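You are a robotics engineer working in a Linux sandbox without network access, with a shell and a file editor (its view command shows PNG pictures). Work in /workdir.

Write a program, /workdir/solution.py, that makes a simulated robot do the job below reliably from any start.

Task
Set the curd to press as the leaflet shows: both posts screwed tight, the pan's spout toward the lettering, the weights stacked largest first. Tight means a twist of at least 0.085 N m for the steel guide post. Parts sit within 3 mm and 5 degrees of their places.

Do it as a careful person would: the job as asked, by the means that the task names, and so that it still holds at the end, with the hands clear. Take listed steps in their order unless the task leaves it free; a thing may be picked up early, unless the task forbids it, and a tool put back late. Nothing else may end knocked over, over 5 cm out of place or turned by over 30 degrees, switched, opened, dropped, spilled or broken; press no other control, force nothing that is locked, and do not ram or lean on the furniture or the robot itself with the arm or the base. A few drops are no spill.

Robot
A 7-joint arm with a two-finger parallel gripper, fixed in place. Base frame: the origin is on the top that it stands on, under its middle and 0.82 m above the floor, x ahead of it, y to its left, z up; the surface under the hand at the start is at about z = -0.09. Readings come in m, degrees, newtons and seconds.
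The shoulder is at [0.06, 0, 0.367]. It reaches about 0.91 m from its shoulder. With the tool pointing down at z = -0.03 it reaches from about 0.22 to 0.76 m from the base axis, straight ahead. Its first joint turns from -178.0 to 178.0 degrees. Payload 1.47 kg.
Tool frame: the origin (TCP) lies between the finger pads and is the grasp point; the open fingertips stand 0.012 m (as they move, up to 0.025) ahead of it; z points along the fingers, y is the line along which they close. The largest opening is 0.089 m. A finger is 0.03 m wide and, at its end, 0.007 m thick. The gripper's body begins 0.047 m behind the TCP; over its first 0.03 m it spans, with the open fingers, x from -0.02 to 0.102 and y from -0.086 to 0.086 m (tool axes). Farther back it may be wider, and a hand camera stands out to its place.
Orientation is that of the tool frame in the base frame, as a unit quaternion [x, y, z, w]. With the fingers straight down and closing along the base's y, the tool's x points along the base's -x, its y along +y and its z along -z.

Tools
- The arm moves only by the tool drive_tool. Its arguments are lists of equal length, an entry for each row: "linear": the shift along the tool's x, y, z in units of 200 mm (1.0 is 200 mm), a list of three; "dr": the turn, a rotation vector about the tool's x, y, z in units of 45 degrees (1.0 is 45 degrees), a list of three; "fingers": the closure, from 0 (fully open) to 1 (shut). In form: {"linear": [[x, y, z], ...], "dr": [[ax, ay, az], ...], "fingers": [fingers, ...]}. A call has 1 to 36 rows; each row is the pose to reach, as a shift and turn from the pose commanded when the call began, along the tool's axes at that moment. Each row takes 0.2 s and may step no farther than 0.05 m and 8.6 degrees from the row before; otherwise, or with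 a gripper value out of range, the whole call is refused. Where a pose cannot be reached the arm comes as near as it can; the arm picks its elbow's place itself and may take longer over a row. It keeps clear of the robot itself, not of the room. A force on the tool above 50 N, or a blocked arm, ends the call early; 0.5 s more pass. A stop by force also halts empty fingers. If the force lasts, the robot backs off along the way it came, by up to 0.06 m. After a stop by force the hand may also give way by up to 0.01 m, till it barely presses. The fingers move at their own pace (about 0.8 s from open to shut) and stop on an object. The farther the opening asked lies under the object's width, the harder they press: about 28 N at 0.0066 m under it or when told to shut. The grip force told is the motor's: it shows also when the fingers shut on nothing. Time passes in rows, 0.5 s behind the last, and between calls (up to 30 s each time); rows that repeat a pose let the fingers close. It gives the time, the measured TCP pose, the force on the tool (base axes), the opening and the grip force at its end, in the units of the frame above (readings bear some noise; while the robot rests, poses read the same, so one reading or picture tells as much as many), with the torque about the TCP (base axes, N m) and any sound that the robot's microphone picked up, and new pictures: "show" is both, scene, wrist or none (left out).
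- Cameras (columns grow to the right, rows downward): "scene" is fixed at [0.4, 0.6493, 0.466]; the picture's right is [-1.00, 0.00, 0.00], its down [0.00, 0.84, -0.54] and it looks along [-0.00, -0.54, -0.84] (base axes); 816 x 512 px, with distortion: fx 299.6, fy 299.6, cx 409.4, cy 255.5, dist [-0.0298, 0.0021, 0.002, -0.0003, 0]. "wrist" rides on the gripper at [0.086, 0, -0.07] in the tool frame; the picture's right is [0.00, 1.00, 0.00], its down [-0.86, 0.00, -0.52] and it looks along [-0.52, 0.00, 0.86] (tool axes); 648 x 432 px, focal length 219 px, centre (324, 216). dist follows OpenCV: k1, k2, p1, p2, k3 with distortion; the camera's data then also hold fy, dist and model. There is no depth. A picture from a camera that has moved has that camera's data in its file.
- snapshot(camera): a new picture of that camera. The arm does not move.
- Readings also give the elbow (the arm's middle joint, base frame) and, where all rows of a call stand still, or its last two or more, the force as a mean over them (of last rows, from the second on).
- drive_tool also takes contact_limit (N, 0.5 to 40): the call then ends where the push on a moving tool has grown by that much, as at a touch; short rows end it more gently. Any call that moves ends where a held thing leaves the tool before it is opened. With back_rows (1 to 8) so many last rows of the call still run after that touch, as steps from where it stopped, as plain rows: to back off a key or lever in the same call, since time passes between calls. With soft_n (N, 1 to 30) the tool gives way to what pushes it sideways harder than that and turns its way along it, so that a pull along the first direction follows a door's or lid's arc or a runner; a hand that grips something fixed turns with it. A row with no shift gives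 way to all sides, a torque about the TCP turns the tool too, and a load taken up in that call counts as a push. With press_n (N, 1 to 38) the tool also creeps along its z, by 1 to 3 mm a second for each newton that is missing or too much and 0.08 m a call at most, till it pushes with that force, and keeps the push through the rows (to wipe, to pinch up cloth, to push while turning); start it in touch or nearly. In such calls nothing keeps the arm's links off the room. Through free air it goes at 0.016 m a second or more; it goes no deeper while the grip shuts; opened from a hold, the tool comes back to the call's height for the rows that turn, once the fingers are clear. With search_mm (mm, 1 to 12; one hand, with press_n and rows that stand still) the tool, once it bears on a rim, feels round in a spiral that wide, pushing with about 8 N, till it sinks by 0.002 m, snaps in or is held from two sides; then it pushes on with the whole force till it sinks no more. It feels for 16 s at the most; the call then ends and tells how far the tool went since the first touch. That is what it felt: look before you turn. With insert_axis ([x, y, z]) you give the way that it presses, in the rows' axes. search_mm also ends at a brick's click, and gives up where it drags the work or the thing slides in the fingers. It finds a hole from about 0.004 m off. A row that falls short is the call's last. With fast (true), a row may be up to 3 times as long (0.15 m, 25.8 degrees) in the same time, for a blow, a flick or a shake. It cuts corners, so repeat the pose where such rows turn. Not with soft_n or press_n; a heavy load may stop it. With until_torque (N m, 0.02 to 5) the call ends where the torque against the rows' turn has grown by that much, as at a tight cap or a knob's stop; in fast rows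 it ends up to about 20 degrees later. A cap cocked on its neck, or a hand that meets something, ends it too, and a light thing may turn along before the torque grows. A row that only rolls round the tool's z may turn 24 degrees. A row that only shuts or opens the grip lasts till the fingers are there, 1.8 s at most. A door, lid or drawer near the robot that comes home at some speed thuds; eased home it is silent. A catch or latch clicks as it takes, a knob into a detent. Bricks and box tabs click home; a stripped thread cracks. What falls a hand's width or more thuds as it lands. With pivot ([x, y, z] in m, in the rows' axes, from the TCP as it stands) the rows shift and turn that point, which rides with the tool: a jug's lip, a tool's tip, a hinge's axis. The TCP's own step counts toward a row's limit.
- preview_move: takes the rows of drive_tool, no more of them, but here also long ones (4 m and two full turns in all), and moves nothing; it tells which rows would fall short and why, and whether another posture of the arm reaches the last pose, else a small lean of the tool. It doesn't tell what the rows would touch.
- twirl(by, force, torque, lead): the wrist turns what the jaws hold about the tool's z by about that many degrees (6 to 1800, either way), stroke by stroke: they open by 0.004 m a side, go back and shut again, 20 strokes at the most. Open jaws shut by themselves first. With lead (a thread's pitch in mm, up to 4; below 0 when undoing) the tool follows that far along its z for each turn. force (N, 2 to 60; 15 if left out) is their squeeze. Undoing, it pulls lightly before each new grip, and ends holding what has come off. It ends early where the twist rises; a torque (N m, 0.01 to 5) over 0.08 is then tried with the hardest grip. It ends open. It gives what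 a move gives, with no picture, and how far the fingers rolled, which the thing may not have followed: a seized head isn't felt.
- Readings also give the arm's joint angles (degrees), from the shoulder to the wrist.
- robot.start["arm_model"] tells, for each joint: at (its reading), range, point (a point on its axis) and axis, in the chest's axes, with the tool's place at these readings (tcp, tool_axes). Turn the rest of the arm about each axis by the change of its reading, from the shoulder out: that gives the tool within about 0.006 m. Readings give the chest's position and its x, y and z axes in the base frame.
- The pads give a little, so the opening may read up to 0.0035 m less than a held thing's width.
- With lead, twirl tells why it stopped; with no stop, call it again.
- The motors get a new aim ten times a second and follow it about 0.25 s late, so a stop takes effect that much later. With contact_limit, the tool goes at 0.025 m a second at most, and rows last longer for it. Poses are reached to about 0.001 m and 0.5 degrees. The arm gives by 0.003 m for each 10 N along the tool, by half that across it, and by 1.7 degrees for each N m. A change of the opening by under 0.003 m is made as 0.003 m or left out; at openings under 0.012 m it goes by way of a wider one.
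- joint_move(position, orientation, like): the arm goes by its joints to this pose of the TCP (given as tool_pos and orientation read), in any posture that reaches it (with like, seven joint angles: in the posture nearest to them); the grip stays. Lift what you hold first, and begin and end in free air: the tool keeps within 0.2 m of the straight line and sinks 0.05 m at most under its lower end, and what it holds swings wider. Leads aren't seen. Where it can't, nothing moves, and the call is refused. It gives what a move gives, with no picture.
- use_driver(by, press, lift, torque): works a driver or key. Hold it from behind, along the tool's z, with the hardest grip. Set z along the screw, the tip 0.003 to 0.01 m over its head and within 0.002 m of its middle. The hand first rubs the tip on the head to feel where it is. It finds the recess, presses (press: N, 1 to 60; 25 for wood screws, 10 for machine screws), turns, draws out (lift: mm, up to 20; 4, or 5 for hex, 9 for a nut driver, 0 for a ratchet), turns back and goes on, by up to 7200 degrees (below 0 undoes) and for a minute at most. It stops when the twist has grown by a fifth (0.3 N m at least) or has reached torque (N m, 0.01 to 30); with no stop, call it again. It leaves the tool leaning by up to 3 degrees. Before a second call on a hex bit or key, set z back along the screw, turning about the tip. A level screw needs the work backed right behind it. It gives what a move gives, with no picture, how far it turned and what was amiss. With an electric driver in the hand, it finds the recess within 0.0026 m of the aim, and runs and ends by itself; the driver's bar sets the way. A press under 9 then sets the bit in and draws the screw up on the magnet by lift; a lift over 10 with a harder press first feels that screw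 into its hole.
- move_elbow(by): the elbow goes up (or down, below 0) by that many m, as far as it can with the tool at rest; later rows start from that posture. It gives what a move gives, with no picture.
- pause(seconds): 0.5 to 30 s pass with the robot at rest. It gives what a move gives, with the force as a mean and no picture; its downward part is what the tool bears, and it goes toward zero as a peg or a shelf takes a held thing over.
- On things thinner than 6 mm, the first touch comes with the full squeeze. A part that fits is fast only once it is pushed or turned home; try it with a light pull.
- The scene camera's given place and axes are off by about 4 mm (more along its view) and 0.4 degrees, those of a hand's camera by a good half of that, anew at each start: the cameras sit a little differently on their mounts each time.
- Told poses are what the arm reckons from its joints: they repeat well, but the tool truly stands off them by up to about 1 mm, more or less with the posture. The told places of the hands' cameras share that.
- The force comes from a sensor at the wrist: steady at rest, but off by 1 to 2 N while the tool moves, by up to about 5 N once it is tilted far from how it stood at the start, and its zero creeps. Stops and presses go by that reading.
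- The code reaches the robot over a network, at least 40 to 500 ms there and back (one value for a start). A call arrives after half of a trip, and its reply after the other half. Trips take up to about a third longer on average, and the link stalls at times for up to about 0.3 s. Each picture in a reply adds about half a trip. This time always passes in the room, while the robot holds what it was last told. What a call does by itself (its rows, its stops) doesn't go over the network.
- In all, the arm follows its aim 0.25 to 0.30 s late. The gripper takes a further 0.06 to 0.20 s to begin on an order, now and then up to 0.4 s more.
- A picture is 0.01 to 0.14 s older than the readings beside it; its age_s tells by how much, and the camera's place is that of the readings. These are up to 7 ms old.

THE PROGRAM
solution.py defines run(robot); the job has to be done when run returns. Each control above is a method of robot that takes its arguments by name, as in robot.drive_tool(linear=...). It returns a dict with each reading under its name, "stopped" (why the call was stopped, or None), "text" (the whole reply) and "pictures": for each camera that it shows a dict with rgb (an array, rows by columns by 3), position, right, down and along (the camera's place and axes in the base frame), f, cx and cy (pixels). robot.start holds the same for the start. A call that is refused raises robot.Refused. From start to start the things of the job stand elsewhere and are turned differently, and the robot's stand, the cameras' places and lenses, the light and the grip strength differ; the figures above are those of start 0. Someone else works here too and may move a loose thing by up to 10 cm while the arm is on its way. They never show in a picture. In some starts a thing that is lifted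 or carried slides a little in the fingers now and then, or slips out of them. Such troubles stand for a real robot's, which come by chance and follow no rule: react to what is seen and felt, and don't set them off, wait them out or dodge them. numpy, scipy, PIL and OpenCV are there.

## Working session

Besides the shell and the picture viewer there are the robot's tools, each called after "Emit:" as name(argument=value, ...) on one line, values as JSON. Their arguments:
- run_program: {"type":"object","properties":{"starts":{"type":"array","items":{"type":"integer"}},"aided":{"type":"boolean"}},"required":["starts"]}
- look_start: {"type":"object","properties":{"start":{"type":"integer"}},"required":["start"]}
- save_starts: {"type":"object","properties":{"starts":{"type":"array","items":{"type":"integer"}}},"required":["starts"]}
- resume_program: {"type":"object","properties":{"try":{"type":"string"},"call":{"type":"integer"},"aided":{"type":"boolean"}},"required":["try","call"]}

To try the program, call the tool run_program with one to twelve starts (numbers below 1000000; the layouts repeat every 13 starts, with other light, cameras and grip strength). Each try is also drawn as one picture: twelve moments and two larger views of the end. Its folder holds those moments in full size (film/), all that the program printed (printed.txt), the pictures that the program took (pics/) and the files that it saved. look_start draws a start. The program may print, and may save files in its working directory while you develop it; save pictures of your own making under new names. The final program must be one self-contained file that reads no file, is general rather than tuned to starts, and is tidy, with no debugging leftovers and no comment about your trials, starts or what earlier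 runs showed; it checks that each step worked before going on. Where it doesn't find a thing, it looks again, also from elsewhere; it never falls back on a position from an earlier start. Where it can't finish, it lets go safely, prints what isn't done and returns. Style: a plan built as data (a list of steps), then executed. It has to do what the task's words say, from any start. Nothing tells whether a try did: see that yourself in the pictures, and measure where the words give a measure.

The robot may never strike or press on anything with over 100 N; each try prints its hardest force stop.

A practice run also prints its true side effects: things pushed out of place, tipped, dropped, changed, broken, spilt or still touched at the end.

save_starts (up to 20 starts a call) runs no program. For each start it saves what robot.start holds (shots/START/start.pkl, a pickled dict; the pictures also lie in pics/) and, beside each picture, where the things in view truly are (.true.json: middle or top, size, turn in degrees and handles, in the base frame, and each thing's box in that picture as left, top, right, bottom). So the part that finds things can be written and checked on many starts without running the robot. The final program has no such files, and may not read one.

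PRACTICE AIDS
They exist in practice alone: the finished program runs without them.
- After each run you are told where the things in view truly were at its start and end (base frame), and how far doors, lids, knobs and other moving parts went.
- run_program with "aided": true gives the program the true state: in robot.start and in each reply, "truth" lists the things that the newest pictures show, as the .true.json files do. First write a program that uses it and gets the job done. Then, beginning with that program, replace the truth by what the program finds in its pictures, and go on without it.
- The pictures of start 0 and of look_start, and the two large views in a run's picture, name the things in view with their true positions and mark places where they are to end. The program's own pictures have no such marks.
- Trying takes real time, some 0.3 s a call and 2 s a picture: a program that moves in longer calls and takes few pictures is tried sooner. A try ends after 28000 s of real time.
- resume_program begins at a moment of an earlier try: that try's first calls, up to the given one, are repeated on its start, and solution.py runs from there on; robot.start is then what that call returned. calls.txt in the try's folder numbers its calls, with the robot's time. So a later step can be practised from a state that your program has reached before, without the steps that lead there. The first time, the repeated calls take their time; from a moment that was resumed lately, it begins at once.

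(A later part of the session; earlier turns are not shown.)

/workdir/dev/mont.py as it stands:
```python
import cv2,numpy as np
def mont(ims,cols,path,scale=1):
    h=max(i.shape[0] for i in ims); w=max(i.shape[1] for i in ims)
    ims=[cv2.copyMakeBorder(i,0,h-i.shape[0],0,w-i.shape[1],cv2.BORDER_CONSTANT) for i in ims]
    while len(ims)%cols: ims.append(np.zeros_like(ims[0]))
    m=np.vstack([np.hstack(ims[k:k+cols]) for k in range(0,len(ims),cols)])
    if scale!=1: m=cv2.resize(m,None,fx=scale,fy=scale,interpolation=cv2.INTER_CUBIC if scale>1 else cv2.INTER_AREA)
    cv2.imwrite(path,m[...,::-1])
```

```bash
cd /workdir && cat src/50_bench.py; cat dev/trace.py; cat dev/lay.py; cat dev/inject.py
```

```text
# ---------------------------------------------------------------- the things and where they are

def spread(level, up, lean, yaw):
    """How far a thing may be off, in millimetres and degrees."""
    return np.r_[np.array([level, level, up]) * MM, np.array([lean, lean, yaw]) * DEG]


ON_TABLE, PROPPED, ANYHOW = spread(10, 0.7, 0.1, 5), spread(10, 5, 3, 5), spread(10, 5, 6, 6)
LENGTHWISE = ANYHOW * (1.8, 0.4, 1.2, 1, 1, 0.5)
# In the fingers: along the pads, across them and up, then about these three.
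HELD = np.array([1.5 * MM, 0.6 * MM, 0.7 * MM, 0.4 * DEG, 1.2 * DEG, 1.5 * DEG])
SLID = np.array([2.5 * MM, 0.6 * MM, 11 * MM, 0.6 * DEG, 11 * DEG, 4 * DEG])
SWUNG = SLID * (1, 1, 1, 1, 3, 1)
# The merit that it takes to find a thing, and to confirm it where it is known to be.
SEEN, FAINT = 0.42, 0.28


def slant(tool):
    """The cost of not pointing straight down."""
    return tool.lean / (10 * DEG) + (tool.lean / (45 * DEG)) ** 2


@dataclass
class Grip:
    """How a part is taken, in millimetres in its own frame.

    The fingers close on it at height or, if it has fallen over, at one of the spare heights. Their tips pass that
    point by depth, but stay above lowest. A soft part is held at a set opening.
    """
    width: float
    height: float
    depth: float
    lowest: float = 3.0
    spare: tuple = ()
    opening: float = 0.0
    places: tuple = tuple((0, 0, yaw, 0.0) for yaw in range(0, 360, 15))

    @property
    def approach(self):
        return min(OPEN, (self.width + 21) * MM)

    @property
    def parting(self):
        return (self.width + 12) * MM

    @property
    def shut(self):
        return self.opening or self.width

    def grasps(self, tilt, pose, level):
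        """Tool poses in the frame of a part at pose, at this tilt and clear of what it rests on, after their costs.

        At the slant that reaches farthest, the fingers may also stop short of the middle.
        """
        for rank, height in enumerate(pose.fallen and self.spare or [self.height]):
            depth = min(self.depth, (height - self.lowest - 15 * abs(np.sin(tilt))) / np.cos(tilt)) * MM
            for x, y, yaw, cost in self.places if depth > -4 * MM else ():
                tool = pose @ Pose(np.array([x, y, height]) * MM, pointing_down(yaw * DEG, tilt))
                sideways, across, down = -tool.R[2]
                if down > 0.55 and abs(across) < 0.25:
                    below = tool.p[2] - level
                    below = min(below, max(self.width / 2, 10) * MM) if pose.fallen else below
                    back = fingertip(self.width * MM) - min(depth, (below - 2.2 * MM - 15 * MM * abs(sideways)) / down)
                    cost += 2 * rank + 15 * abs(across) + slant(tool)
                    for short in (0, 9, 18) if 40 * DEG < tool.lean < 50 * DEG else (0,):
                        drawn = tool.shifted(-short * MM * tool.R[:, 2] * (1, 1, 0))
                        yield cost + short, pose.inverse() @ drawn @ Pose(-back * UP)


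@dataclass
class EndGrip(Grip):
    """How a round part is taken by its ends when it has rolled against something. Heights count from its axis."""
    lowest: float = -15.0
    places: tuple = ((0, 0, 0, 0.0), (0, 0, 180, 0.0))

    def grasps(self, tilt, pose, level):
        frame = upright(pose.place(self.width / 2 * MM * UP), np.arctan2(-pose.R[0, 2], pose.R[1, 2]))
        for cost, grasp in super().grasps(tilt, frame, level) if pose.fallen else ():
            yield cost, pose.inverse() @ frame @ grasp


def pan_walls():
    """Places on the pan's walls, clear of its corners and its spout."""
    return tuple((*(turn(wall * DEG * UP) @ (along, 46.6, 0))[:2], wall + flip, abs(along) / 10)
                 for wall in (0, 90, 180, 270) for flip in (0, 180)
                 for along in ((-27, 27) if wall == 180 else (-26, -13, 0, 13, 26)))


@dataclass(eq=False)
class Thing:
    """Its pose is None till it is found. Its seat is its pose on the base, once it is set.

    Of its grips the first is the usual one; grip is the one in use.
    Toppled is the angle by which it lies when it has fallen over, and flank its colour then, if that differs.
    A reversible part serves either way up. Lost is where it left the fingers.
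    """
    name: str
    shape: Shape
    grips: list = ()
    cell: float = 2 * MM
    toppled: float = None
    flank: tuple = None
    reversible: bool = False
    leeway: np.ndarray = field(default_factory=ON_TABLE.copy)
    grip: Grip = None
    pose: Pose = None
    seat: Pose = None
    lost: np.ndarray = None

    def __post_init__(self):
        self.grip = first_of(self.grips)

    @property
    def form(self):
        return self.shape.at(self.pose)

    @property
    def ready(self):
        """Whether it can go to its place without being stood up first."""
        return self.shape is POST or not self.pose.fallen

    def looks(self, pose):
        """Its shape at a pose. Lying on its side, it has its spots along the top of its solids."""
        form = self.shape.at(pose)
        if pose.fallen:
            shares = np.linspace(-0.8, 0.8, 9)[:, None]
            spine = np.vstack([s.pose.place(shares * s.half * np.eye(3)[2 * s.round])
                               for s in form.solids[:2 if self.flank else 1]]) + 0.1 * UP
            for _ in range(4):
                spine -= np.min([s.distance(spine) for s in form.solids], axis=0)[:, None] * UP
            form.spots = np.c_[spine, np.tile(self.flank or form.spots[0, 3:], (len(spine), 1))]
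        return form

    def rests(self):
        """The ways it may come to rest, as poses over a level surface's origin."""
        rests = [Pose(np.zeros(3))]
        if self.toppled:
            lying = self.shape.at(Pose(np.zeros(3), turn([self.toppled * DEG, 0, 0])))
            rests.append(Pose(-np.r_[lying.middle[:2], lying.edges[:, 2].min()], turn([self.toppled * DEG, 0, 0])))
        return rests


def make_things():
    across_bar = tuple((0, 0, yaw, abs(np.cos(yaw * DEG))) for yaw in range(0, 360, 15))
    roller = dict(toppled=90, reversible=True)
    things = [Thing("base", BASE, cell=3 * MM), Thing("rack", RACK, cell=3 * MM), Thing("curd stand", COASTER),
              Thing("pan", PAN, [Grip(2.7, 15, 7, lowest=6.5, places=pan_walls())], cell=3 * MM),
              Thing("curd", CURD, [Grip(51, 26, 14, lowest=9, opening=45)], leeway=spread(10, 2, 4, 1), **roller),
              Thing("hoop", HOOP, [Grip(61, 57, 13, spare=(57, 40)), EndGrip(70, 22, 10)], **roller),
              Thing("follower", FOLLOWER, [Grip(26, 43, 13, lowest=14)], toppled=106.5, flank=BEECH),
              Thing("bar", BAR, [Grip(12, 80, 15, lowest=18, spare=(50, 70, 88), places=across_bar)], cell=3 * MM,
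                    toppled=101),
              Thing("large weight", LARGE, [Grip(58, 24, 4.5), EndGrip(28, 4, 10)], **roller),
              Thing("medium weight", MEDIUM, [Grip(50, 15, 8), EndGrip(23, 4, 10)], **roller),
              Thing("small weight", SMALL, [Grip(42, 14, 8), EndGrip(22, 4, 10)], **roller)]
    things += [Thing(name, POST, [Grip(16, 134, 17, spare=(88, 68, 108, 48, 138, 22))], toppled=90,
                     leeway=spread(3, 0.2, 0.5, 1)) for name in ("first post", "second post")]
    things += [Thing(name, LEAFLET, cell=5 * MM, leeway=spread(10, 2, 1, 5)) for name in ("leaflet", "other leaflet")]
    return {thing.name: thing for thing in things}


class Bench:
    """What is known of the table and the things on it."""

    def __init__(self, start):
        picture = start["pictures"]["wrist"]
        self.mount = Pose((np.array(picture["position"]) - start["tool_pos"]) @ camera_axes(picture))
        self.level, self.table, self.relief = start["tool_pos"][2] - 0.24, None, None
        self.things, self.first_views = make_things(), []
        self.base, self.rack = self.things["base"], self.things["rack"]

    def all_of(self, form):
        return [thing for thing in self.things.values() if thing.shape is form]

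    def rack_holes(self):
        return [upright(self.rack.pose.place([x * MM, 0, 8 * MM])) for x in RACK_HOLES]

    def stands(self, thing):
        """Whether a part is upright and down on the table, its stand or its rack."""
        return thing.pose.lean < 8 * DEG and thing.pose.p[2] < self.level + 15 * MM

    def solids(self, *but):
        there = [t for t in self.things.values() if t.pose and t.lost is None and t not in but]
        return [solid.at(t.pose) for t in there for solid in t.shape.solids]

    def obstacles(self, *but):
        """The clutter first, which is only roughly known, then the table and the things."""
        table = Solid(Pose((self.level - 1) * UP), np.array([3.0, 3.0, 1.0]))
        return [self.relief or table, table] + self.solids(*but)

    def merit(self, thing, pose, views):
        """From 0 to 1: how well the views bear out that the thing is at pose."""
        edges, colour = agreement(views, thing.looks(pose), self.table, self.solids(thing))
        return edges * np.sqrt(colour)

    def refine(self, thing, pose, views, leeway, rounds=()):
        """The best supported pose near the given one, after its merit. The leeway's x is the way the part leans."""
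        frame = upright(pose.place(thing.shape.middle), np.arctan2(pose.R[1, 2], pose.R[0, 2]))
        inside = frame.inverse() @ pose
        form, others = thing.shape.at(inside), self.solids(thing)

        def judge(fitted):
            return self.merit(thing, fitted @ inside, views)

        frame = fit(views, form, frame, leeway, (8, 6, 4, 3, 2, 2), others)
        best = judge(frame), frame
        if rounds:
            best = max(best, explore(views, form, frame, leeway, judge, rounds, others), key=mark)
        elif 0.22 < best[0] < 0.55:
            near = np.minimum(leeway, 1.5 * thing.cell / np.repeat([1, form.radius], 3))
            best = max(best, explore(views, form, frame, near, judge, (8,), others), key=mark)
        return best[0], best[1] @ inside

    def hollow(self, views, pose):
        """Above 0 where the views show a bore in the foot of a post at pose, below 0 where they show a plain face."""
        points, solids = pose.place(np.vstack([ring(radius, -0.5)[:, :3] for radius in (1, 2, 3)])), self.solids()
        faces = [tint(sample(view.image, view.project(points[view.shows(points, solids)])))[:, 2] for view in views]
        return max((np.ptp(shades) - 0.55 for shades in faces if len(shades) > 8), default=0)

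    def taken(self, thing, pose):
        """Whether a pose sinks into the table or clashes with a thing that the part does not fit into."""
        form = thing.shape.at(pose)
        points = np.vstack([s.skin(0.03) for s in form.solids] + [s.pose.p for s in form.solids])
        nested = {POST: [self.rack], RACK: self.all_of(POST)}.get(thing.shape, [])
        foot = form.edges[:, 2].min() - self.level
        if foot > 15 * MM and not pose.fallen:
            nested += [t for t in self.things.values() if t is self.base or t.seat and t.shape is not thing.shape]
        return foot < -5 * MM or any(
            other.distance(points).min() < -5 * MM or any(s.distance(other.pose.p) < -5 * MM for s in form.solids)
            for other in self.solids(thing, *nested))

    def search(self, things, views, centre, half, least=SEEN):
        """Look for things that stand on the table about centre, the best supported first. Returns those not found."""
        scans, fits, found = {}, {}, []
        for thing in things:
            if thing.cell not in scans:
                scans[thing.cell] = Scan(views, Grid(centre, half, thing.cell), self.level, self.table)
            if thing.shape not in fits:
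                starts = scans[thing.cell].candidates(thing.shape, 25 if thing.shape is LEAFLET else 4)
                starts += [thing.pose] if thing.pose else []
                fits[thing.shape] = [self.refine(thing, pose, views, thing.leeway) for pose in starts]
            found += [(merit, thing, pose) for merit, pose in fits[thing.shape]]
        missing = list(things)
        for merit, thing, pose in sorted(found, key=mark, reverse=True):
            if thing in missing and merit > least and not self.taken(thing, pose):
                thing.pose = pose
                missing.remove(thing)
        return missing

    def seek(self, thing, views, centre, half, hints):
        """Look for a part that may have fallen over, or onto something. Returns its merit, pose and leeway.

        What the first views already showed at a place does not count, nor does what lies off the table.
        """
        misleading = [t for t in self.all_of(LEAFLET) + self.all_of(thing.shape) if t.pose and t is not thing]
        views = [view.without(s for t in misleading for s in t.form.solids) for view in views]
        grid = Grid(centre, half, max(thing.cell, half / 200))
        starts = [(pose, ON_TABLE) for pose in [thing.pose] + hints]
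        for height in np.array([0, 12, 24, 34]) * MM:
            scan = Scan(views, grid, self.level + height, self.table)
            for rest in thing.rests():
                form = thing.looks(rest).from_above() if rest.fallen else thing.shape
                poses = scan.candidates(form, 3 if height else 8)
                starts += [(pose @ rest, PROPPED if height else ON_TABLE) for pose in poses]

        def tried(start, leeway, rounds=()):
            merit, pose = self.refine(thing, start, views, leeway, rounds)
            barred = self.taken(thing, pose) or self.relief.room(pose.place(thing.shape.middle))[0] < -0.05
            old = 1 if barred else max(0, self.merit(thing, pose, self.first_views))
            return merit - old - 0.06 * (leeway is not ON_TABLE), pose, leeway

        found = sorted((tried(*start) for start in starts), key=mark, reverse=True)
        if found[0][0] < 0.6:
            found += [tried(pose, ANYHOW, (24, 12, 6)) for _, pose, _ in found[:4]]
        return max(found, key=mark)

    def in_fingers(self, thing, hold, view, width):
        """How well the view shows a held part, and its pose in the tool's frame."""
        across = view.tool.R[:, 1]
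        along = unit(np.cross(across, UP))
        pads = Pose(view.tool.place((fingertip(width) - 0.01) * UP), np.c_[along, across, np.cross(along, across)])
        inside = pads.inverse() @ view.tool @ hold
        form = thing.shape.at(inside).squeezed(thing.grip.shut / thing.grip.width)

        def judge(fitted):
            """A part slides or swings down in the fingers rather than up."""
            moved = pads.inverse() @ fitted
            swung_out = abs(moved.R[0] @ form.middle) - abs(form.middle[0])
            doubt = 0.02 * np.abs(np.r_[moved.p, turn_of(moved.R)] / SLID).sum() + 0.03 * max(moved.p[2] / MM, 0)
            doubt += np.clip(0.02 * swung_out / MM, 0, 0.1)
            return agreement([view], form.at(fitted), self.table)[0] - doubt

        fits = [(drop, fit([view], form, pads @ Pose(-drop * MM * UP), HELD, (6, 4, 3, 2, 2))) for drop in (0, 2.5, 5)]
        best = max(((judge(fitted) - 0.01 * drop, fitted) for drop, fitted in fits), key=mark)
        for leeway, enough in ((SLID, 0.7), (SWUNG, 0.45)):
            if best[0] < enough:
                slid = explore([view], form, pads @ Pose(-0.011 * UP), leeway, judge, (90, 30, 12))
                if slid[0] > best[0] + 0.08 and not close(slid[1], pads, 3, 3):
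                    best = slid
        return best[0], view.tool.inverse() @ best[1] @ inside

    def press(self):
        """The base with all that is set on it, as one shape."""
        return sum((t.shape.at(t.seat) for t in self.things.values() if t.seat), BASE)

    def follow_press(self, views, starts, hidden_by=()):
        """The base's pose as the views have it near one of the starts, or None. The parts on it follow."""
        shape = self.press()
        poses = [fit(views, shape, start, spread(3, 0.7, 0.1, 1), (8, 6, 4, 3, 2, 2), hidden_by) for start in starts]
        edges, pose = max(((agreement(views, form.at(p), self.table, [*shape.at(p).solids, *hidden_by])[0], p)
                           for p in poses for form in (shape, BASE)), key=mark)
        if edges < 0.5:
            return None
        self.base.pose = upright(np.r_[pose.p[:2], self.level], pose.yaw)
        for thing in self.things.values():
            if thing.seat:
                thing.pose = self.base.pose @ thing.seat
        return pose


# ---- dev tracing
import pickle, time as _time, sys as _sys
np.set_printoptions(precision=1, suppress=True, linewidth=200)
_LOG = []
_NAMES = {'base': 'cheese press base', 'pan': 'blue whey pan', 'curd': 'wrapped curd', 'hoop': 'perforated cheese hoop', 'follower': 'wooden follower', 'bar': 'pressing bar',
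          'large weight': 'large iron weight', 'medium weight': 'medium iron weight', 'small weight': 'small iron weight', 'first post': 'steel guide post', 'second post': 'steel guide post'}
_TRUTH = [[]]
def _err(thing, pose):
    c = [t for t in _TRUTH[0] if t['name'] == _NAMES.get(thing.name)]
    if not c: return ''
    h = thing.shape.edges[:, 2].max()
    mid = pose.place([0, -0.013 if thing.name == 'pan' else 0, h / 2])
    t = min(c, key=lambda t: np.linalg.norm(mid - t['centre']))
    s = f" err {(mid - t['centre']) / MM} lean {pose.lean / DEG:.1f}/{t['tilt']}"
    return s + (f" yaw {(pose.yaw / DEG - t['yaw'] + 180) % 360 - 180:.1f}" if thing.shape.symmetry else '')
def _where():
    f, out = _sys._getframe(2), []
    while f:
        if isinstance(f.f_locals.get('self'), Job) and f.f_code.co_name[0] not in '<_': out.append(f.f_code.co_name)
        f = f.f_back
    return '/'.join(out[:2][::-1])
_call = Hand.call
def _traced_call(self, control, aim=None, **a):
    try: ok = _call(self, control, aim, **a)
    except Trouble as e: print(f'   TROUBLE in {control} {_where()}: {e}'); raise
    r = self.reading
    miss = (self.pose.p - aim.p) / MM if aim else ''
    stop = (r['stopped'] or '')[:90]
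    print(f"   {r['time']:6.1f} {control[:5]} {_where()} p {self.pose.p / MM} miss {miss} F {r['force']} w {r['width'] / MM:.1f} g {r['grasp_force']}",
          '' if ok else 'NOT OK ' + (stop.replace('the force on the tool changed by as much as was asked; the commanded pose now lies', 'FORCE')[:70] or 'short'), f"rolled {r['fingers rolled']} Tz {r['ft_torque'][2]}" if control == 'twirl' else '', r.get('sound') or '', flush=True)
    extra = [k for k in r if k not in _KNOWN and not k.startswith('stopped')]
    if extra: print('      keys', {k: r[k] for k in extra})
    return ok
_KNOWN = {'stopped', 'text', 'time', 'tool_pos', 'orientation', 'force', 'ft_torque', 'width', 'grasp_force', 'joint angles', 'elbow', "joints allow a turn about the tool's z of", 'chest position', 'chest axes', 'pictures', 'truth', 'mean force', 'fingers rolled', 'strokes'}
Hand.call = _traced_call
def _look(self):
    reply = self.robot.snapshot(camera='wrist'); picture = reply['pictures']['wrist']; _new = reply.get('truth', []); _TRUTH[0] = _new + [t for t in _TRUTH[0] if 'overview' in _where() and t['name'] not in [n['name'] for n in _new]]
    b = self.bench
    _LOG.append(dict(where=_where(), time=self.reading['time'], jpg=cv2.imencode('.png', picture['rgb'])[1], pic={k: v for k, v in picture.items() if k != 'rgb'}, tool=(self.pose.p, self.pose.R), width=self.width,
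                     mount=(b.mount.p, b.mount.R), level=b.level, table=b.table, held=self.held and self.held.name, hold=self.held and (self.hold.p.copy(), self.hold.R), truth=_TRUTH[0],
                     lost={n: t.lost for n, t in b.things.items() if t.lost is not None}, things={n: (t.pose.p, t.pose.R, t.seat and (t.seat.p, t.seat.R)) for n, t in b.things.items() if t.pose}))
    with open('log.pkl', 'ab') as f: pickle.dump(_LOG[-1], f)
    _LOG[-1] = None
    print(f'   view {len(_LOG) - 1}')
    return View(picture, self.pose, self.width, b.mount)
Hand.look = _look
def _after(cls, name, report):
    inner = getattr(cls, name)
    def _outer(self, *a, **k):
        t0 = _time.process_time(); out = inner(self, *a, **k)
        try: text = report(self, out, *a, **k)
        except Exception as e: text = f'report failed {e!r}'
        if text is not None: print(f'  {name}: {text} [{_time.process_time() - t0:.1f}s]', flush=True)
        return out
    setattr(cls, name, _outer)
_after(Job, 'calibrate', lambda s, o, v: f"{len(v)} views mount {s.bench.mount.p / MM} {turn_of(s.bench.mount.R) / DEG * 10} level {s.bench.level / MM:.1f}" + _err(s.base, s.base.pose))
_after(Bench, 'search', lambda s, o, things, views, *a: '; '.join(f"{t.name} " + ('MISSING' if t in o else f"{s.merit(t, t.pose, views):.2f}" + (_err(t, t.pose) if len(things) == 1 else '')) for t in things))
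_after(Bench, 'seek', lambda s, o, t, v, *a: f"{t.name} {len(v)} views {o[0]:.2f} at {o[1].p / MM} leeway {o[2][4] / DEG:.0f}" + _err(t, o[1]))
_after(Job, 'inspect', lambda s, o, t, v: f"{t.name} {o}" + _err(t, t.pose))
_after(Bench, 'hollow', lambda s, o, v, p: f'{o:.2f} ({len(v)} views)')
_after(Job, 'sight', lambda s, o, t, v: f"{t.name} {o} {s.bench.merit(t, t.pose, v):.2f}" + _err(t, t.pose) if t.shape is POST else None)
_after(Bench, 'in_fingers', lambda s, o, t, h, v, w: f"{t.name} {o[0]:.2f} hold {o[1].p / MM} {o[1].R[:2, 2] / DEG}" + _err(t, v.tool @ o[1]) + ('' if close(o[1], h, 4, 3) else ' SLID'))
_after(Bench, 'follow_press', lambda s, o, v, st, h=(): 'NOT SEEN' if not o else f"{agreement(v, s.press().at(o), s.table, h)[0]:.2f}" + _err(s.base, o))
_after(Job, 'choose_grasp', lambda s, o, st: (lambda t: f"{t.name} r {s.arm.polar(t.pose.p)[1]:.3f} tilt {o.lean / DEG:.0f} at {o.p / MM} yaw {wrap((t.pose @ o).yaw - s.arm.polar(t.pose.p)[0]) / DEG:.0f}")(s.things[st.part]))
_after(Job, 'lower', lambda s, o, z, *a: f"{o} above {((s.hand.pose @ s.hand.hold).p[2] - z) / MM:.1f}")
_after(Job, 'seated', lambda s, o, st, v: (lambda t: f"{t.name} {o} " + (f"seat {t.seat.p / MM - (st.x, 0, st.z)} {agreement(v, t.form, s.bench.table, s.bench.solids(t))[0]:.2f}" if o else '') + _err(t, t.pose))(s.things[st.part]))
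_after(Job, 'attempt', lambda s, o, st: f"{st.action} {st.part} try {s.tries[st]} {'done' if st in s.done else 'NOT DONE'} t={s.hand.reading['time']:.0f}")
_after(Hand, 'route', lambda s, o, g, m: None if o or m > 0.01 else f'NONE margin {m}')
_lettering = lettering
def lettering(view, base, side):
    m = _lettering(view, base, side); print('  lettering', side, m and round(float(m), 3)); return m
import builtins as _b
def print(*a, **k):
    with open('trace.txt', 'a') as f: _b.print(*a, file=f)
    if str(a[0]).startswith(('Not done', 'survey')): _b.print(*a)
_run = run
def run(robot):
    try: _run(robot)
    except Exception:
        import traceback; print(traceback.format_exc()); _b.print('CRASH', traceback.format_exc()[-300:])


# ---- dev: lay rollers on their side first, and force the end grip once
_LAID, _FORCE = set(), set()
_place, _choose, _best = Job.place, Job.choose_grasp, Job.best_grasp
def _lay_place(self, step):
    thing = self.things[step.part]
    if len(thing.grips) > 1 and step.part not in _LAID and not self.hand.held and thing.lost is None and not thing.pose.fallen:
        _LAID.add(step.part); rest = thing.rests()[1]
        for spot in self.free_spots(thing, rest)[:4]:
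            lying = [t for yaw in range(0, 360, 30) for t in thing.shape.turns(upright(spot, yaw * DEG) @ rest)]
            cost, grasp = _best(self, thing, thing.grips[0], thing.pose, lying, HOVER)
            if cost < 40:
                print(f'INJECT laying {step.part} at {spot / MM}')
                self.choose_grasp = lambda step: grasp
                try: self.take(step)
                finally: del self.choose_grasp
                self.put_down(step, lying); _FORCE.add(step.part)
                break
    return _place(self, step)
def _forced_best(self, thing, grip, pose, goals, lift):
    if thing.name in _FORCE and grip is thing.grips[0] and pose.fallen and np.linalg.norm(pose.p - thing.pose.p) < 0.08 and _sys._getframe(1).f_code.co_name == 'choose_grasp':
        return np.inf, None
    return _best(self, thing, grip, pose, goals, lift)
_take = Job.take
def _forced_take(self, step):
    out = _take(self, step); print('INJECT took with', type(self.hand.held.grip).__name__, out); _FORCE.discard(step.part); return out
Job.place, Job.best_grasp, Job.take = _lay_place, _forced_best, _forced_take


# ---- dev: forced drops in transit
_go = Hand.go
_INJ = {}
def _inject_go(self, stop):
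    if 'parts' not in _INJ:
        rng = np.random.default_rng(int(self.robot.start['pictures']['wrist']['rgb'].sum()) % 100000)
        names = [s.part for s in PLAN if s.action == 'place']
        _INJ.update(rng=rng, parts=set(rng.choice(names, min(4, len(names)), replace=False)))
    if self.held and self.held.name in _INJ['parts'] and np.hypot(*(stop.p - self.aim.p)[:2]) > 0.06:
        _INJ['parts'].remove(self.held.name); rng = _INJ['rng']
        qa, qb = np.radians(self.reading['joint angles']), self.arm.posture(stop); k = rng.uniform(0.0, 0.6)
        mid = self.arm.forward(qa + k * (qb - qa))[0]
        if k > 0.1: self.swing(mid, qa + k * (qb - qa))
        way = unit((stop.p - self.aim.p) * (1, 1, 0)); step = rng.uniform(0.008, 0.02)
        print(f'INJECT drop of {self.held.name} from {((self.pose @ self.hold).p[2] - self.bench.level) / MM:.0f} mm at {step * 5:.2f} m/s')
        self.asked = self.held.grip.parting
        self.rows([self.aim.shifted(way * step * (i + 1)) for i in range(3)])
    _go(self, stop)
Hand.go = _inject_go
```

```bash
cd /workdir && ls runs | tail -20; grep -n "large weight" runs/030_156*/trace.txt | head -40; cat dev/ctx.sh dev/brief.sh dev/sum.sh
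```

```text
028_start142
028_start143
028_start144
028_start145
028_start146
028_start147
028_start148
028_start149
028_start150
028_start151
028_start152
028_start153
029_start151
029_start153
030_start154
030_start155
030_start156
030_start159
030_start162
030_start164
#!/bin/bash
# ctx.sh run pattern before after
grep -v '^      keys' /workdir/runs/$1/trace.txt | grep -m1 -B$3 -A$4 -E "$2" | sed 's/the force on the tool changed.*/FORCE/; s/the commanded pose.*//; s/perform\///; s/ \[[0-9.]*s\]$//; s/  */ /g' | cut -c1-170
#!/bin/bash
# brief.sh RUN FROMPATTERN NTH LINES : condensed trace from the nth match on
awk -v n=${3:-1} "/$2/{c++} c>=n" /workdir/runs/$1/trace.txt | grep -vE "^   view|follow_press|overview|/(lower|align|carry) p.* g [0-9.]* *$|back_off|keys" | sed 's/  */ /g; s/ miss \[[^]]*\]//; s/ \[[0-9.]*s\]$//; s/ F \[[^]]*\]\(.*g [0-9.]* *\)$/\1/' | cut -c1-${5:-125} | awk '{k=$1" "$2; if(!(k==p && k ~ /in_fingers/ && $0 !~ /SLID/)) print; p=k}' | head -${4:-40}
#!/bin/bash
# sum.sh RUNPREFIX : notable events
for d in /workdir/runs/$1*; do echo "== $(basename $d)"; grep -E "SLID|TROUBLE|NOT DONE|NOT SEEN|seek|MISSING|seated: .* False|lower: False|^place|^tighten|NONE|Error|INJECT|[^l].* short $" $d/trace.txt | grep -v "leaflet MISSING" | sed 's/ \[[0-9.]*s\]$//; s/  */ /g' | cut -c1-${2:-150} | uniq | head -${3:-14}; donegrep: runs/030_156*/trace.txt: No such file or directory
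```

```bash
cd /workdir && grep -n "attempt\|INJECT\|TROUBLE\|: there\|: joint\|choose_grasp" runs/030_162*/trace.txt | tail -50 | cut -c1-220
```

```text
grep: runs/030_162*/trace.txt: No such file or directory
```

```bash
cd /workdir && grep -n "large weight" runs/030_start156/trace.txt | head -40 | cut -c1-200
```

```text
22:  search: rack 0.69; curd stand 0.82; pan 0.61; curd 0.75; hoop 0.80; follower 0.61; bar 0.74; large weight 0.82; medium weight 0.77; small weight 0.80 [9.1s]
555:INJECT laying large weight at [310.4 444.3 -89.7]
561:  search: large weight 0.77 err [-0.3  0.5  1.3] lean 0.0/0 [0.2s]
564:  search: large weight 0.80 err [-0.3  0.5  1.4] lean 0.0/0 [0.3s]
569:  in_fingers: large weight 0.94 hold [-17.4  -0.   33.8] [40.5  0. ] err [-0.2  0.3  1.6] lean 0.1/0 [0.0s]
573:  in_fingers: large weight 0.94 hold [-17.5  -0.1  34. ] [40.6  0. ] err [-0.4  0.2  1.8] lean 0.1/0 [0.0s]
576:  in_fingers: large weight 0.66 hold [-17.8  -0.   34.4] [40.5 -0. ] err [-0.7  1.1  0.7] lean 89.8/87 [0.4s]
579:  in_fingers: large weight 0.64 hold [-17.9  -0.1  34.7] [40.5 -0. ] err [-1.   0.7 -0.1] lean 89.7/87 [0.4s]
595:  seek: large weight 4 views 0.68 at [317.4 431.1 -60.9] leeway 0 err [-0.6  0.3  0.1] lean 90.0/90 [6.5s]
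602:  inspect: large weight True err [-0.5  0.3  0. ] lean 89.7/90 [7.5s]
603:  choose_grasp: large weight r 0.517 tilt 90 at [-13.  -13.5  13.9] yaw -31 [14.4s]
607:  search: large weight 0.65 err [-0.8  0.4  0.1] lean 89.7/90 [0.1s]
610:  search: large weight 0.56 err [-0.4  0.7  0.8] lean 89.7/90 [0.2s]
615:  in_fingers: large weight 0.79 hold [  0.1 -14.   18.7] [ 0.1 57.3] err [ 0.5 -0.1  1.1] lean 89.7/90 [0.0s]
619:  in_fingers: large weight 0.72 hold [  0.  -14.1  18.8] [ 0.2 57.3] err [0.3 0.6 1.4] lean 90.0/90 [0.0s]
626:  attempt: place large weight try 1 NOT DONE t=1103 [48.2s]
636:  seek: large weight 4 views 0.68 at [284.7 565.  -61. ] leeway 0 err [-0.5 -0.2 -0. ] lean 90.0/90 [5.9s]
641:  inspect: large weight True err [-0.1 -0.5 -0.6] lean 89.3/90 [7.7s]
642:  choose_grasp: large weight r 0.608 tilt 45 at [ 0.  11.8 35.8] yaw 87 [3.3s]
648:  search: large weight 0.74 err [ 0.1 -0.5 -0.1] lean 89.3/90 [0.1s]
651:  search: large weight 0.62 err [-0.9 -0.3  0.2] lean 89.3/90 [0.1s]
656:  in_fingers: large weight 0.73 hold [-17.2  -0.1  34.6] [40.4  0. ] err [-0.   0.4  0. ] lean 89.0/90 [0.0s]
660:place large weight: it slipped out of the fingers
662:  attempt: place large weight try 2 NOT DONE t=1164 [17.9s]
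672:  seek: large weight 4 views 0.65 at [257.4 604.7 -60.8] leeway 0 err [-0.6  0.4  0.2] lean 90.0/90 [5.6s]
677:  inspect: large weight True err [-0.3 -0.2  0.5] lean 89.9/90 [6.0s]
678:  choose_grasp: large weight r 0.636 tilt 54 at [ 0.  13.5 33.8] yaw -98 [2.3s]
682:  search: large weight 0.58 err [ 0.8 -0.2  0.4] lean 89.9/90 [0.1s]
685:  search: large weight 0.63 err [0.3 0.2 0.6] lean 89.9/90 [0.1s]
690:  in_fingers: large weight 0.55 hold [-17.1   0.   32.6] [46.2 -0. ] err [-0.2  0.6  1.4] lean 90.0/103 [0.4s]
694:  in_fingers: large weight 0.54 hold [-17.2   0.1  32.6] [46.2 -0.1] err [-0.6  0.6  2. ] lean 90.0/103 [0.5s]
697:  in_fingers: large weight 0.84 hold [-13.5   0.2  35.5] [37.4 -0.3] err [-0.1 -0.3  0.2] lean 35.8/145 SLID [0.4s]
700:  in_fingers: large weight 0.94 hold [-13.4   0.1  35.3] [37.4 -0.3] err [0.6 0.3 1.3] lean 27.8/152 [0.0s]
703:  in_fingers: large weight 0.91 hold [-14.8   0.   37.9] [37.4 -0.3] err [ 0.1 -0.1  0.9] lean 0.1/178 [0.0s]
706:  in_fingers: large weight 0.94 hold [-15.    0.1  38.1] [37.5 -0.3] err [-0.2  0.2  1.8] lean 0.3/178 [0.0s]
713:  attempt: place large weight try 3 NOT DONE t=1236 [16.9s]
714:  choose_grasp: large weight r 0.610 tilt 0 at [ 0.   0.  40.7] yaw 5 [3.0s]
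720:  search: large weight 0.76 err [-0.4  0.7  0.3] lean 0.0/180 [0.3s]
723:  search: large weight 0.65 err [-0.2  0.9  0.3] lean 0.0/180 [0.1s]
728:  in_fingers: large weight 0.69 hold [-0.3 -0.1 40.9] [0.2 0. ] err [-0.6  0.4  0.7] lean 0.1/180 [0.5s]
```

```bash
cd /workdir && grep -n "attempt\|INJECT\|TROUBLE\|: there\|: joint\|choose_grasp" runs/030_start162/trace.txt | tail -50 | cut -c1-220
```

```text
331:INJECT took with Grip True
353:    591.7 drive attempt/place p [498.9 -21.4 217.4] miss [ 0.   0.  -0.1] F [0.2, 1.5, -0.4] w 24.5 g 0.0   
358:  attempt: place bar try 1 done t=594 [2.2s]
359:INJECT laying large weight at [ 642.5 -144.     1. ]
370:    619.9 drive attempt/take p [ 636.4 -142.5   36.8] miss [ 0.1  0.  -0.4] F [0.2, 1.5, -0.1] w 57.3 g 24.8   
371:    622.5 drive attempt/take p [ 636.1 -142.4   81.9] miss [-0.2  0.1 -0.3] F [0.1, 1.5, -5.3] w 57.3 g 24.7   
374:INJECT took with Grip True
391:    649.5 drive attempt/put_down p [ 647.1 -133.2   41.8] miss [0.1 0.1 0. ] F [0.2, 1.4, 0.2] w 70.5 g 0.1   
392:    650.9 drive attempt/put_down p [ 646.7 -133.4   92.2] miss [-0.3 -0.1  0.4] F [0.0, 1.8, 0.1] w 70.5 g 0.1   
393:  choose_grasp: large weight r 0.600 tilt 0 at [ 0.   0.  40.7] yaw 12 [3.4s]
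408:INJECT took with Grip True
427:    695.6 drive attempt/place p [499.2 -23.  184.2] miss [-0.1 -0.1  0. ] F [0.2, 1.9, 0.1] w 70.0 g 0.0   
432:  attempt: place large weight try 1 done t=697 [16.6s]
433:INJECT laying medium weight at [ 392.2 -110.5    1. ]
444:    726.7 drive attempt/take p [379.3 -91.7  29.4] miss [-0.   0.2 -0.7] F [-0.3, 1.7, 0.1] w 49.5 g 24.6   
445:    729.3 drive attempt/take p [379.5 -91.4  74.7] miss [ 0.2  0.5 -0.4] F [-0.3, 1.6, -3.3] w 49.5 g 24.9   
448:INJECT took with Grip True
462:    750.7 drive attempt/put_down p [ 406.6 -118.6   45.4] miss [0.2 0.1 0. ] F [0.1, 2.8, 0.6] w 62.0 g 0.4   
463:    752.1 drive attempt/put_down p [ 406.7 -119.    95.4] miss [ 0.3 -0.3 -0. ] F [-0.3, 2.1, 0.4] w 62.0 g 0.1   
483:  choose_grasp: medium weight r 0.340 tilt 90 at [  0.  -18.9  11.5] yaw -104 [13.0s]
498:INJECT took with EndGrip True
508:  attempt: place medium weight try 1 NOT DONE t=860 [55.6s]
524:  choose_grasp: medium weight r 0.365 tilt 45 at [ 0.  14.6 29.6] yaw -89 [1.9s]
537:INJECT took with Grip True
539:place medium weight: there is no clear way
540:    927.3 drive attempt/back_off p [ 342.  -231.2  135.2] miss [ 0.1  0.5 -0.2] F [0.6, 1.5, -2.8] w 50.0 g 25.0   
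541:  attempt: place medium weight try 2 NOT DONE t=927 [32.0s]
542:   TROUBLE in joint_move put_down/carry: joint_move was refused: it found no way there; nothing moved
543:place medium weight: joint_move was refused: it found no way there; nothing moved
544:    930.4 drive attempt/back_off p [ 342.  -231.3  185.8] miss [0.1 0.4 0.4] F [0.3, 1.6, -2.9] w 50.0 g 25.0   
545:  attempt: place medium weight try 3 NOT DONE t=930 [0.3s]
546:   TROUBLE in joint_move put_down/carry: joint_move was refused: it found no way there; nothing moved
547:place medium weight: joint_move was refused: it found no way there; nothing moved
548:    933.5 drive attempt/back_off p [ 342.1 -231.4  235.6] miss [0.2 0.3 0.2] F [0.4, 1.7, -2.7] w 50.0 g 25.0   
549:  attempt: place medium weight try 4 NOT DONE t=934 [0.3s]
551:place medium weight: there is no clear way
552:    943.8 drive attempt/back_off p [ 342.  -231.4  285.4] miss [0.1 0.3 0. ] F [0.3, 1.7, -2.8] w 50.0 g 24.4   
553:  attempt: place medium weight try 5 NOT DONE t=944 [7.8s]
554:   TROUBLE in joint_move put_down/carry: joint_move was refused: it found no way there; nothing moved
555:place medium weight: joint_move was refused: it found no way there; nothing moved
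556:    946.8 drive attempt/back_off p [ 342.3 -231.4  335.7] miss [0.4 0.3 0.3] F [0.2, 1.4, -2.7] w 50.0 g 25.3   
557:  attempt: place medium weight try 6 NOT DONE t=947 [0.3s]
559:place medium weight: there is no clear way
560:    955.7 drive attempt/back_off p [ 342.7 -231.8  385.6] miss [ 0.8 -0.1  0.2] F [0.4, 1.6, -2.6] w 50.0 g 25.2   
561:  attempt: place medium weight try 7 NOT DONE t=956 [6.3s]
563:place medium weight: there is no clear way
564:  attempt: place medium weight try 8 NOT DONE t=956 [10.3s]
566:place medium weight: there is no clear way
567:  attempt: place medium weight try 9 NOT DONE t=956 [8.1s]
577:  attempt: place medium weight try 10 NOT DONE t=990 [0.4s]
```

```bash
cd /workdir && sed -n 524,580p runs/030_start162/trace.txt | grep -v "keys" | cut -c1-200; sed -n 714,775p runs/030_start156/trace.txt | sed 's/  */ /g' | cut -c1-170
```

```text
  choose_grasp: medium weight r 0.365 tilt 45 at [ 0.  14.6 29.6] yaw -89 [1.9s]
    901.9 drive take/reach_for p [ 345.3 -238.2  117.6] miss [-0.3 -0.1 -0. ] F [0.1, 2.0, 0.5] w 71.5 g 0.2   
    903.6 joint take/reach_for p [ 343.1 -230.5  130.6] miss [ 0.2  0.5 -0. ] F [0.3, 1.9, 0.0] w 71.5 g 0.1   
   view 116
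  search: medium weight 0.59 err [-0.7 -0.5  0.7] lean 89.6/90 [0.1s]
    907.0 drive take/reach_for p [ 342.1 -231.1   80.2] miss [-0.   0.5 -0.3] F [0.3, 1.6, 0.2] w 71.5 g 0.1   
   view 117
  search: medium weight 0.63 err [-0.9 -0.5  0.6] lean 89.6/90 [0.2s]
    910.1 drive take/reach_for p [ 342.4 -231.6   40.4] miss [0.5 0.1 0. ] F [0.3, 1.7, -0.1] w 71.5 g 0.0   
    911.7 drive place/take p [ 342.4 -231.7   40.4] miss [ 0.5 -0.   0. ] F [0.2, 1.9, 0.5] w 50.0 g 25.2   
    914.3 drive place/take p [ 341.6 -231.5   85.1] miss [-0.3  0.2 -0.3] F [0.3, 1.7, -3.0] w 50.0 g 25.1   
   view 118
  in_fingers: medium weight 0.71 hold [-10.4  -0.   31.4] [40.5  0. ] err [-0.4 -0.4  1.1] lean 89.4/90 [0.0s]
INJECT took with Grip True
  route: NONE margin 0.008 [3.3s]
place medium weight: there is no clear way
    927.3 drive attempt/back_off p [ 342.  -231.2  135.2] miss [ 0.1  0.5 -0.2] F [0.6, 1.5, -2.8] w 50.0 g 25.0   
  attempt: place medium weight try 2 NOT DONE t=927 [32.0s]
   TROUBLE in joint_move put_down/carry: joint_move was refused: it found no way there; nothing moved
place medium weight: joint_move was refused: it found no way there; nothing moved
    930.4 drive attempt/back_off p [ 342.  -231.3  185.8] miss [0.1 0.4 0.4] F [0.3, 1.6, -2.9] w 50.0 g 25.0   
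  attempt: place medium weight try 3 NOT DONE t=930 [0.3s]
   TROUBLE in joint_move put_down/carry: joint_move was refused: it found no way there; nothing moved
place medium weight: joint_move was refused: it found no way there; nothing moved
    933.5 drive attempt/back_off p [ 342.1 -231.4  235.6] miss [0.2 0.3 0.2] F [0.4, 1.7, -2.7] w 50.0 g 25.0   
  attempt: place medium weight try 4 NOT DONE t=934 [0.3s]
  route: NONE margin 0.008 [2.9s]
place medium weight: there is no clear way
    943.8 drive attempt/back_off p [ 342.  -231.4  285.4] miss [0.1 0.3 0. ] F [0.3, 1.7, -2.8] w 50.0 g 24.4   
  attempt: place medium weight try 5 NOT DONE t=944 [7.8s]
   TROUBLE in joint_move put_down/carry: joint_move was refused: it found no way there; nothing moved
place medium weight: joint_move was refused: it found no way there; nothing moved
    946.8 drive attempt/back_off p [ 342.3 -231.4  335.7] miss [0.4 0.3 0.3] F [0.2, 1.4, -2.7] w 50.0 g 25.3   
  attempt: place medium weight try 6 NOT DONE t=947 [0.3s]
  route: NONE margin 0.008 [2.1s]
place medium weight: there is no clear way
    955.7 drive attempt/back_off p [ 342.7 -231.8  385.6] miss [ 0.8 -0.1  0.2] F [0.4, 1.6, -2.6] w 50.0 g 25.2   
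  attempt: place medium weight try 7 NOT DONE t=956 [6.3s]
  route: NONE margin 0.008 [3.3s]
place medium weight: there is no clear way
  attempt: place medium weight try 8 NOT DONE t=956 [10.3s]
  route: NONE margin 0.008 [2.8s]
place medium weight: there is no clear way
  attempt: place medium weight try 9 NOT DONE t=956 [8.1s]
    979.5 joint put_down/carry p [ 362.6 -218.9   65.6] miss [-0.2 -0.1  0. ] F [0.1, 1.7, -2.7] w 50.0 g 24.7   
   view 119
  in_fingers: medium weight 0.91 hold [-10.1  -0.   31.2] [40.4  0. ] err [ 0.1 -1.   0.9] lean 0.2/180 [0.0s]
    981.8 drive put_down/lower p [ 363.1 -218.9   56.3] miss [ 0.3 -0.1 -0.3] F [-0.1, 1.8, -2.3] w 50.0 g 25.0   
    982.8 drive put_down/lower p [ 363.4 -219.3   52.3] miss [ 0.6 -0.5  0.3] F [-0.1, 2.0, -2.4] w 50.0 g 25.2   
    987.5 drive put_down/lower p [ 363.1 -218.6   30. ] miss [ 0.3  0.2 22.5] F [-0.1, 1.9, -2.1] w 50.0 g 24.8 NOT OK stopped in row 20: the force on the tool changed by as much as was ask  
  lower: True above -0.2 [0.0s]
    989.1 drive place/put_down p [ 363.1 -218.5   30. ] miss [0.  0.1 0. ] F [-0.1, 1.7, 0.8] w 61.5 g 0.1   
    990.5 drive place/put_down p [ 362.8 -218.2   80.4] miss [-0.3  0.4  0.4] F [0.1, 1.7, 0.5] w 61.5 g 0.0   
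  attempt: place medium weight try 10 NOT DONE t=990 [0.4s]
    993.2 drive let_go/back_off p [ 362.8 -218.4  130.4] miss [-0.3  0.2  0.4] F [-0.1, 1.6, 0.2] w 61.5 g 0.2   
Not done: place medium weight, place small weight
 choose_grasp: large weight r 0.610 tilt 0 at [ 0. 0. 40.7] yaw 5 [3.0s]
 1240.2 drive take/reach_for p [263.4 562.5 0.7] miss [-0.1 -0.5 -0. ] F [0.3, -0.5, -0.1] w 78.9 g 0.0 
 1241.4 drive take/reach_for p [263.8 561.7 26.1] miss [ 0.4 -0.8 0.4] F [0.5, -0.4, -0.6] w 78.9 g 0.0 
 1242.9 joint take/reach_for p [255.2 568.2 25.6] miss [-0.2 0.3 -0.1] F [0.5, -0.4, -0.1] w 78.9 g 0.0 
 1244.4 joint take/reach_for p [272.5 572. 41. ] miss [-0.2 0.3 -0.1] F [1.0, -0.6, -0.1] w 78.9 g 0.1 
 view 164
 search: large weight 0.76 err [-0.4 0.7 0.3] lean 0.0/180 [0.3s]
 1248.2 drive take/reach_for p [272.4 573.1 -9.2] miss [-0.2 0.4 -0.3] F [0.9, -0.6, -0.6] w 78.9 g 0.0 
 view 165
 search: large weight 0.65 err [-0.2 0.9 0.3] lean 0.0/180 [0.1s]
 1251.6 drive take/reach_for p [272.7 573.3 -48.8] miss [-0.1 0.4 0.2] F [0.4, 0.0, 0.0] w 78.9 g 0.1 
 1253.4 drive place/take p [272.9 573.3 -48.6] miss [0.1 0.4 0.4] F [-0.2, -0.1, 0.1] w 56.1 g 23.9 
 1256.0 drive place/take p [272.6 572.6 -4.4] miss [-0.2 -0.3 -0.4] F [0.4, -0.6, -5.3] w 56.1 g 23.5 
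 view 166
 in_fingers: large weight 0.69 hold [-0.3 -0.1 40.9] [0.2 0. ] err [-0.6 0.4 0.7] lean 0.1/180 [0.5s]
INJECT took with Grip True
 1261.6 drive insert/carry p [272.3 572.2 220.4] miss [-0.3 -0.4 -0.2] F [0.3, -0.5, -5.1] w 56.1 g 23.8 
 view 167
 in_fingers: large weight 0.75 hold [-0.4 -0.1 41. ] [0.4 0. ] err [0.2 0.9 0.4] lean 0.4/180 [0.0s]
 1263.5 joint insert/carry p [490.7 342.1 220.1] miss [ 0.1 -1.4 -0.5] F [0.7, 0.2, -5.1] w 56.1 g 24.2 
 view 168
 in_fingers: large weight 0.75 hold [ 0. -0. 43.8] [ 0.6 -0. ] err [0.9 0.2 0.3] lean 0.5/179 [0.0s]
 1265.1 drive insert/carry p [490.3 343. 207.5] miss [-0.3 -0.5 -0.2] F [0.7, -0.5, -4.8] w 56.1 g 23.5 
 view 169
 in_fingers: large weight 0.75 hold [-0.1 -0. 44. ] [ 0.7 -0. ] err [0.4 0. 0.5] lean 0.8/179 [0.0s]
 view 170
 in_fingers: large weight 0.75 hold [-0.2 -0. 44.1] [ 0.8 -0.1] err [ 0.3 -0. 0.4] lean 0.8/179 [0.0s]
 follow_press: 0.76 err [ 0.2 0. -0.1] lean 0.0/0 yaw -0.3 [0.1s]
 1267.8 drive insert/align p [490.3 343.5 184.8] miss [ 0. 0.1 -0.2] F [0.5, -0.4, -5.1] w 56.1 g 24.3 
 view 171
 in_fingers: large weight 0.74 hold [-0.3 0. 44.2] [ 0.8 -0.1] err [0.5 0.5 0.6] lean 0.3/179 [0.0s]
 follow_press: 0.76 err [0.2 0.4 0.1] lean 0.1/0 yaw -0.3 [0.1s]
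 1269.1 drive insert/align p [490.4 343.6 185.2] miss [ 0. -0.2 -0.1] F [0.6, -0.3, -5.1] w 56.1 g 24.2 
 1271.4 drive insert/lower p [490.4 343.8 175.8] miss [ 0. -0. -0.5] F [0.6, 0.0, -4.9] w 56.1 g 23.9 
 1275.4 drive insert/lower p [491.8 344.7 149.9] miss [ 1.4 0.9 49.1] F [0.8, -0.4, 0.0] w 11.9 g 23.8 NOT OK short 
 1276.7 drive insert/lower p [492. 344.7 149. ] miss [ 0.2 0. 48.7] F [1.1, -0.3, -0.3] w 11.9 g 24.0 NOT OK stopped in row 3: the force on the tool changed by as much as
 1279.2 drive insert/lower p [491.5 344.8 189.4] miss [-0.5 0.1 0.2] F [0.4, -0.7, -7.1] w 11.9 g 23.7 
 lower: False above 93.1 [0.0s]
 1280.5 joint insert/carry p [490.4 343.7 211.3] miss [-0.1 -0.2 0.3] F [0.8, -0.1, -6.7] w 11.9 g 23.7 
 view 172
 in_fingers: large weight 0.21 hold [-2.6 0.2 72.4] [ 1.6 -0.2] err [-0.8 -1.1 26.8] lean 0.9/178 SLID [0.8s]
 view 173
 in_fingers: large weight 0.19 hold [-3.3 0.1 73.4] [ 4.5 -0.1] err [-0.8 -1.1 25.8] lean 3.8/178 SLID [0.8s]
 1283.7 drive insert/carry p [490.4 343.7 211. ] miss [-0.1 -0.2 -0. ] F [1.0, -0.1, -6.4] w 11.9 g 23.9 
 view 174
 in_fingers: large weight 0.21 hold [-3.6 0.1 73.6] [ 2.7 -0.1] err [-1.5 -1.6 25.3] lean 2.1/178 SLID [0.9s]
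 view 175
 in_fingers: large weight 0.19 hold [-2.7 0.2 71.1] [ 4.8 -0.7] err [-0.4 -0.8 27.8] lean 4.3/178 SLID [1.0s]
 1287.1 drive insert/carry p [490.4 343.7 210.9] miss [-0.1 -0.2 -0.1] F [0.9, -0.2, -6.6] w 11.9 g 24.0 
 view 176
 in_fingers: large weight 0.20 hold [-3.7 -0.7 73.5] [ 5.8 -0.1] err [-1.4 -0.6 25.3] lean 5.2/178 SLID [0.9s]
 view 177
 in_fingers: large weight 0.21 hold [-2.4 0.2 72.6] [ 1.5 -0.2] err [-0.7 -1.2 26.3] lean 0.9/178 SLID [0.9s]
 1290.5 drive insert/carry p [490.4 343.7 210.9] miss [-0.1 -0.2 -0.1] F [0.8, -0.3, -6.6] w 11.9 g 24.0 
 view 178
 in_fingers: large weight 0.19 hold [-3.5 -0.3 73.3] [3.6 0.3] err [-1.4 -1.3 25.5] lean 3.0/178 SLID [0.9s]
 view 179
 in_fingers: large weight 0.19 hold [-2.6 0.1 72.6] [ 3.3 -0.1] err [-0.5 -1. 26.2] lean 2.7/178 SLID [0.9s]
 1293.9 drive insert/carry p [490.4 343.6 210.9] miss [-0.1 -0.3 -0.1] F [0.9, -0.3, -6.7] w 11.9 g 23.7 
 view 180
 in_fingers: large weight 0.22 hold [-2.3 0.2 72.4] [ 0.9 -0.2] err [-0.7 -1.3 26.5] lean 0.4/178 SLID [0.8s]
 view 181
```

```bash
cd /workdir && tail -30 runs/030_start162/calls.txt | cut -c1-330; cat dev/logs.py
```

```text
344 869.3 s snapshot
345 870.8 s joint_move
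346 870.9 s snapshot
347 887.1 s joint_move
348 887.2 s snapshot
349 891.5 s joint_move
350 891.5 s snapshot
351 901.9 s drive_tool
352 903.6 s joint_move
353 903.7 s snapshot
354 907.0 s drive_tool
355 907.1 s snapshot
356 910.1 s drive_tool
357 911.7 s drive_tool
358 914.3 s drive_tool
359 914.4 s snapshot
360 927.3 s drive_tool
361 930.4 s drive_tool
362 933.5 s drive_tool
363 943.8 s drive_tool
364 946.8 s drive_tool
365 955.7 s drive_tool
366 979.5 s joint_move
367 979.6 s snapshot
368 981.8 s drive_tool
369 982.8 s drive_tool
370 987.5 s drive_tool
371 989.1 s drive_tool
372 990.5 s drive_tool
373 993.2 s drive_tool
import pickle,sys,glob,time
sys.path.insert(0,'/workdir/dev')
from mont import mont
np.set_printoptions(precision=2,suppress=True,linewidth=190)
def readlog(run):
    L=[]
    with open(glob.glob(f'/workdir/runs/{run}')[0]+'/log.pkl','rb') as f:
        while True:
            try: L.append(pickle.load(f))
            except EOFError: return L
def view(l,mount=None): return View(dict(l['pic'],rgb=cv2.imdecode(l['jpg'],1)),Pose(*l['tool']),l['width'],mount or Pose(*l['mount']))
TH=make_things()
NAMES={'base':'cheese press base','pan':'blue whey pan','curd':'wrapped curd','hoop':'perforated cheese hoop','follower':'wooden follower','bar':'pressing bar','large weight':'large iron weight','medium weight':'medium iron weight','small weight':'small iron weight','first post':'steel guide post','second post':'steel guide post'}
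def truepose(l,name,near=None):
    c=[t for t in l['truth'] if t['name']==NAMES[name]]
    if not c: return None
    t=min(c,key=lambda t:np.linalg.norm(np.array(t['centre'])-near)) if near is not None else c[0]
    P=upright(np.array(t['centre'])-TH[name].shape.edges[:,2].max()/2*UP,t['yaw']*DEG)
    return P@Pose(np.array([0,0.013,0])) if name=='pan' else P
def draw(v,forms,centre=None,size=160,out=400,text=''):
    im=v.image
    if centre is None: A=np.array([[1.,0,0],[0,1,0]]); wh=(648,432)
    else: c=v.project(centre); s=out/size; A=np.array([[s,0,out/2-s*c[0]],[0,s,out/2-s*c[1]]]); wh=(out,out)
    im=cv2.warpAffine(im,A,wh,flags=cv2.INTER_CUBIC).clip(0,255).astype(np.uint8)
    for f,col in zip(forms,[(255,0,0),(0,255,0),(0,255,255)]+[(255,0,255)]*30):
        for x in v.project(v.edges_of(f)[:,:3])@A[:,:2].T+A[:,2]: cv2.circle(im,tuple(np.round(x).astype(int)),1,col,-1)
    cv2.putText(im,text,(3,14),0,0.45,(255,255,0)); return im
def benchof(l):
    B=Bench.__new__(Bench); B.mount=Pose(*l['mount']); B.level=l['level']; B.table=l['table']; B.relief=None; B.things=make_things(); B.base=B.things['base']; B.rack=B.things['rack']
    for n,(p,R,s) in l['things'].items(): B.things[n].pose=Pose(p,R); B.things[n].seat=s and Pose(*s)
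    return B
class _Robot:
    start=pickle.load(open('/workdir/shots/0/start.pkl','rb'))
def jobof(L,i,relief=True):
    """A Job as it stood at view i (no robot)."""
    l=L[i]; J=Job(_Robot); B=benchof(l); J.bench=J.hand.bench=B; J.things=B.things; J.base=B.base; H=J.hand
    P=Pose(*l['tool']); q=J.arm.posture(P)
    H.reading=dict(tool_pos=P.p,orientation=Rotation.from_matrix(P.R).as_quat(),width=l['width'],stopped=None,grasp_force=20,**{'joint angles':np.degrees(q) if q is not None else None}); H.aim=P
    if l['held']: H.held=B.things[l['held']]; H.hold=Pose(*l['hold'])
    for n,p in l.get('lost',{}).items(): B.things[n].lost=p
    if relief:
        k=[j for j,m in enumerate(L) if 'reach_for' in m['where']][0]; B0=benchof(L[k])
        V=[view(m,B.mount) for m in L[:k] if 'study' not in m['where'] and 'close' not in m['where'] and 'find_base' not in m['where']]
        B.relief=Relief(V,Grid(B0.base.pose.p,0.7,6*MM),B.level,B.table,B0.solids(*B0.all_of(LEAFLET)))
        B.first_views=[v.without(s for t in B0.things.values() if t.grip for s in t.form.solids) for v in V]
    return J
```

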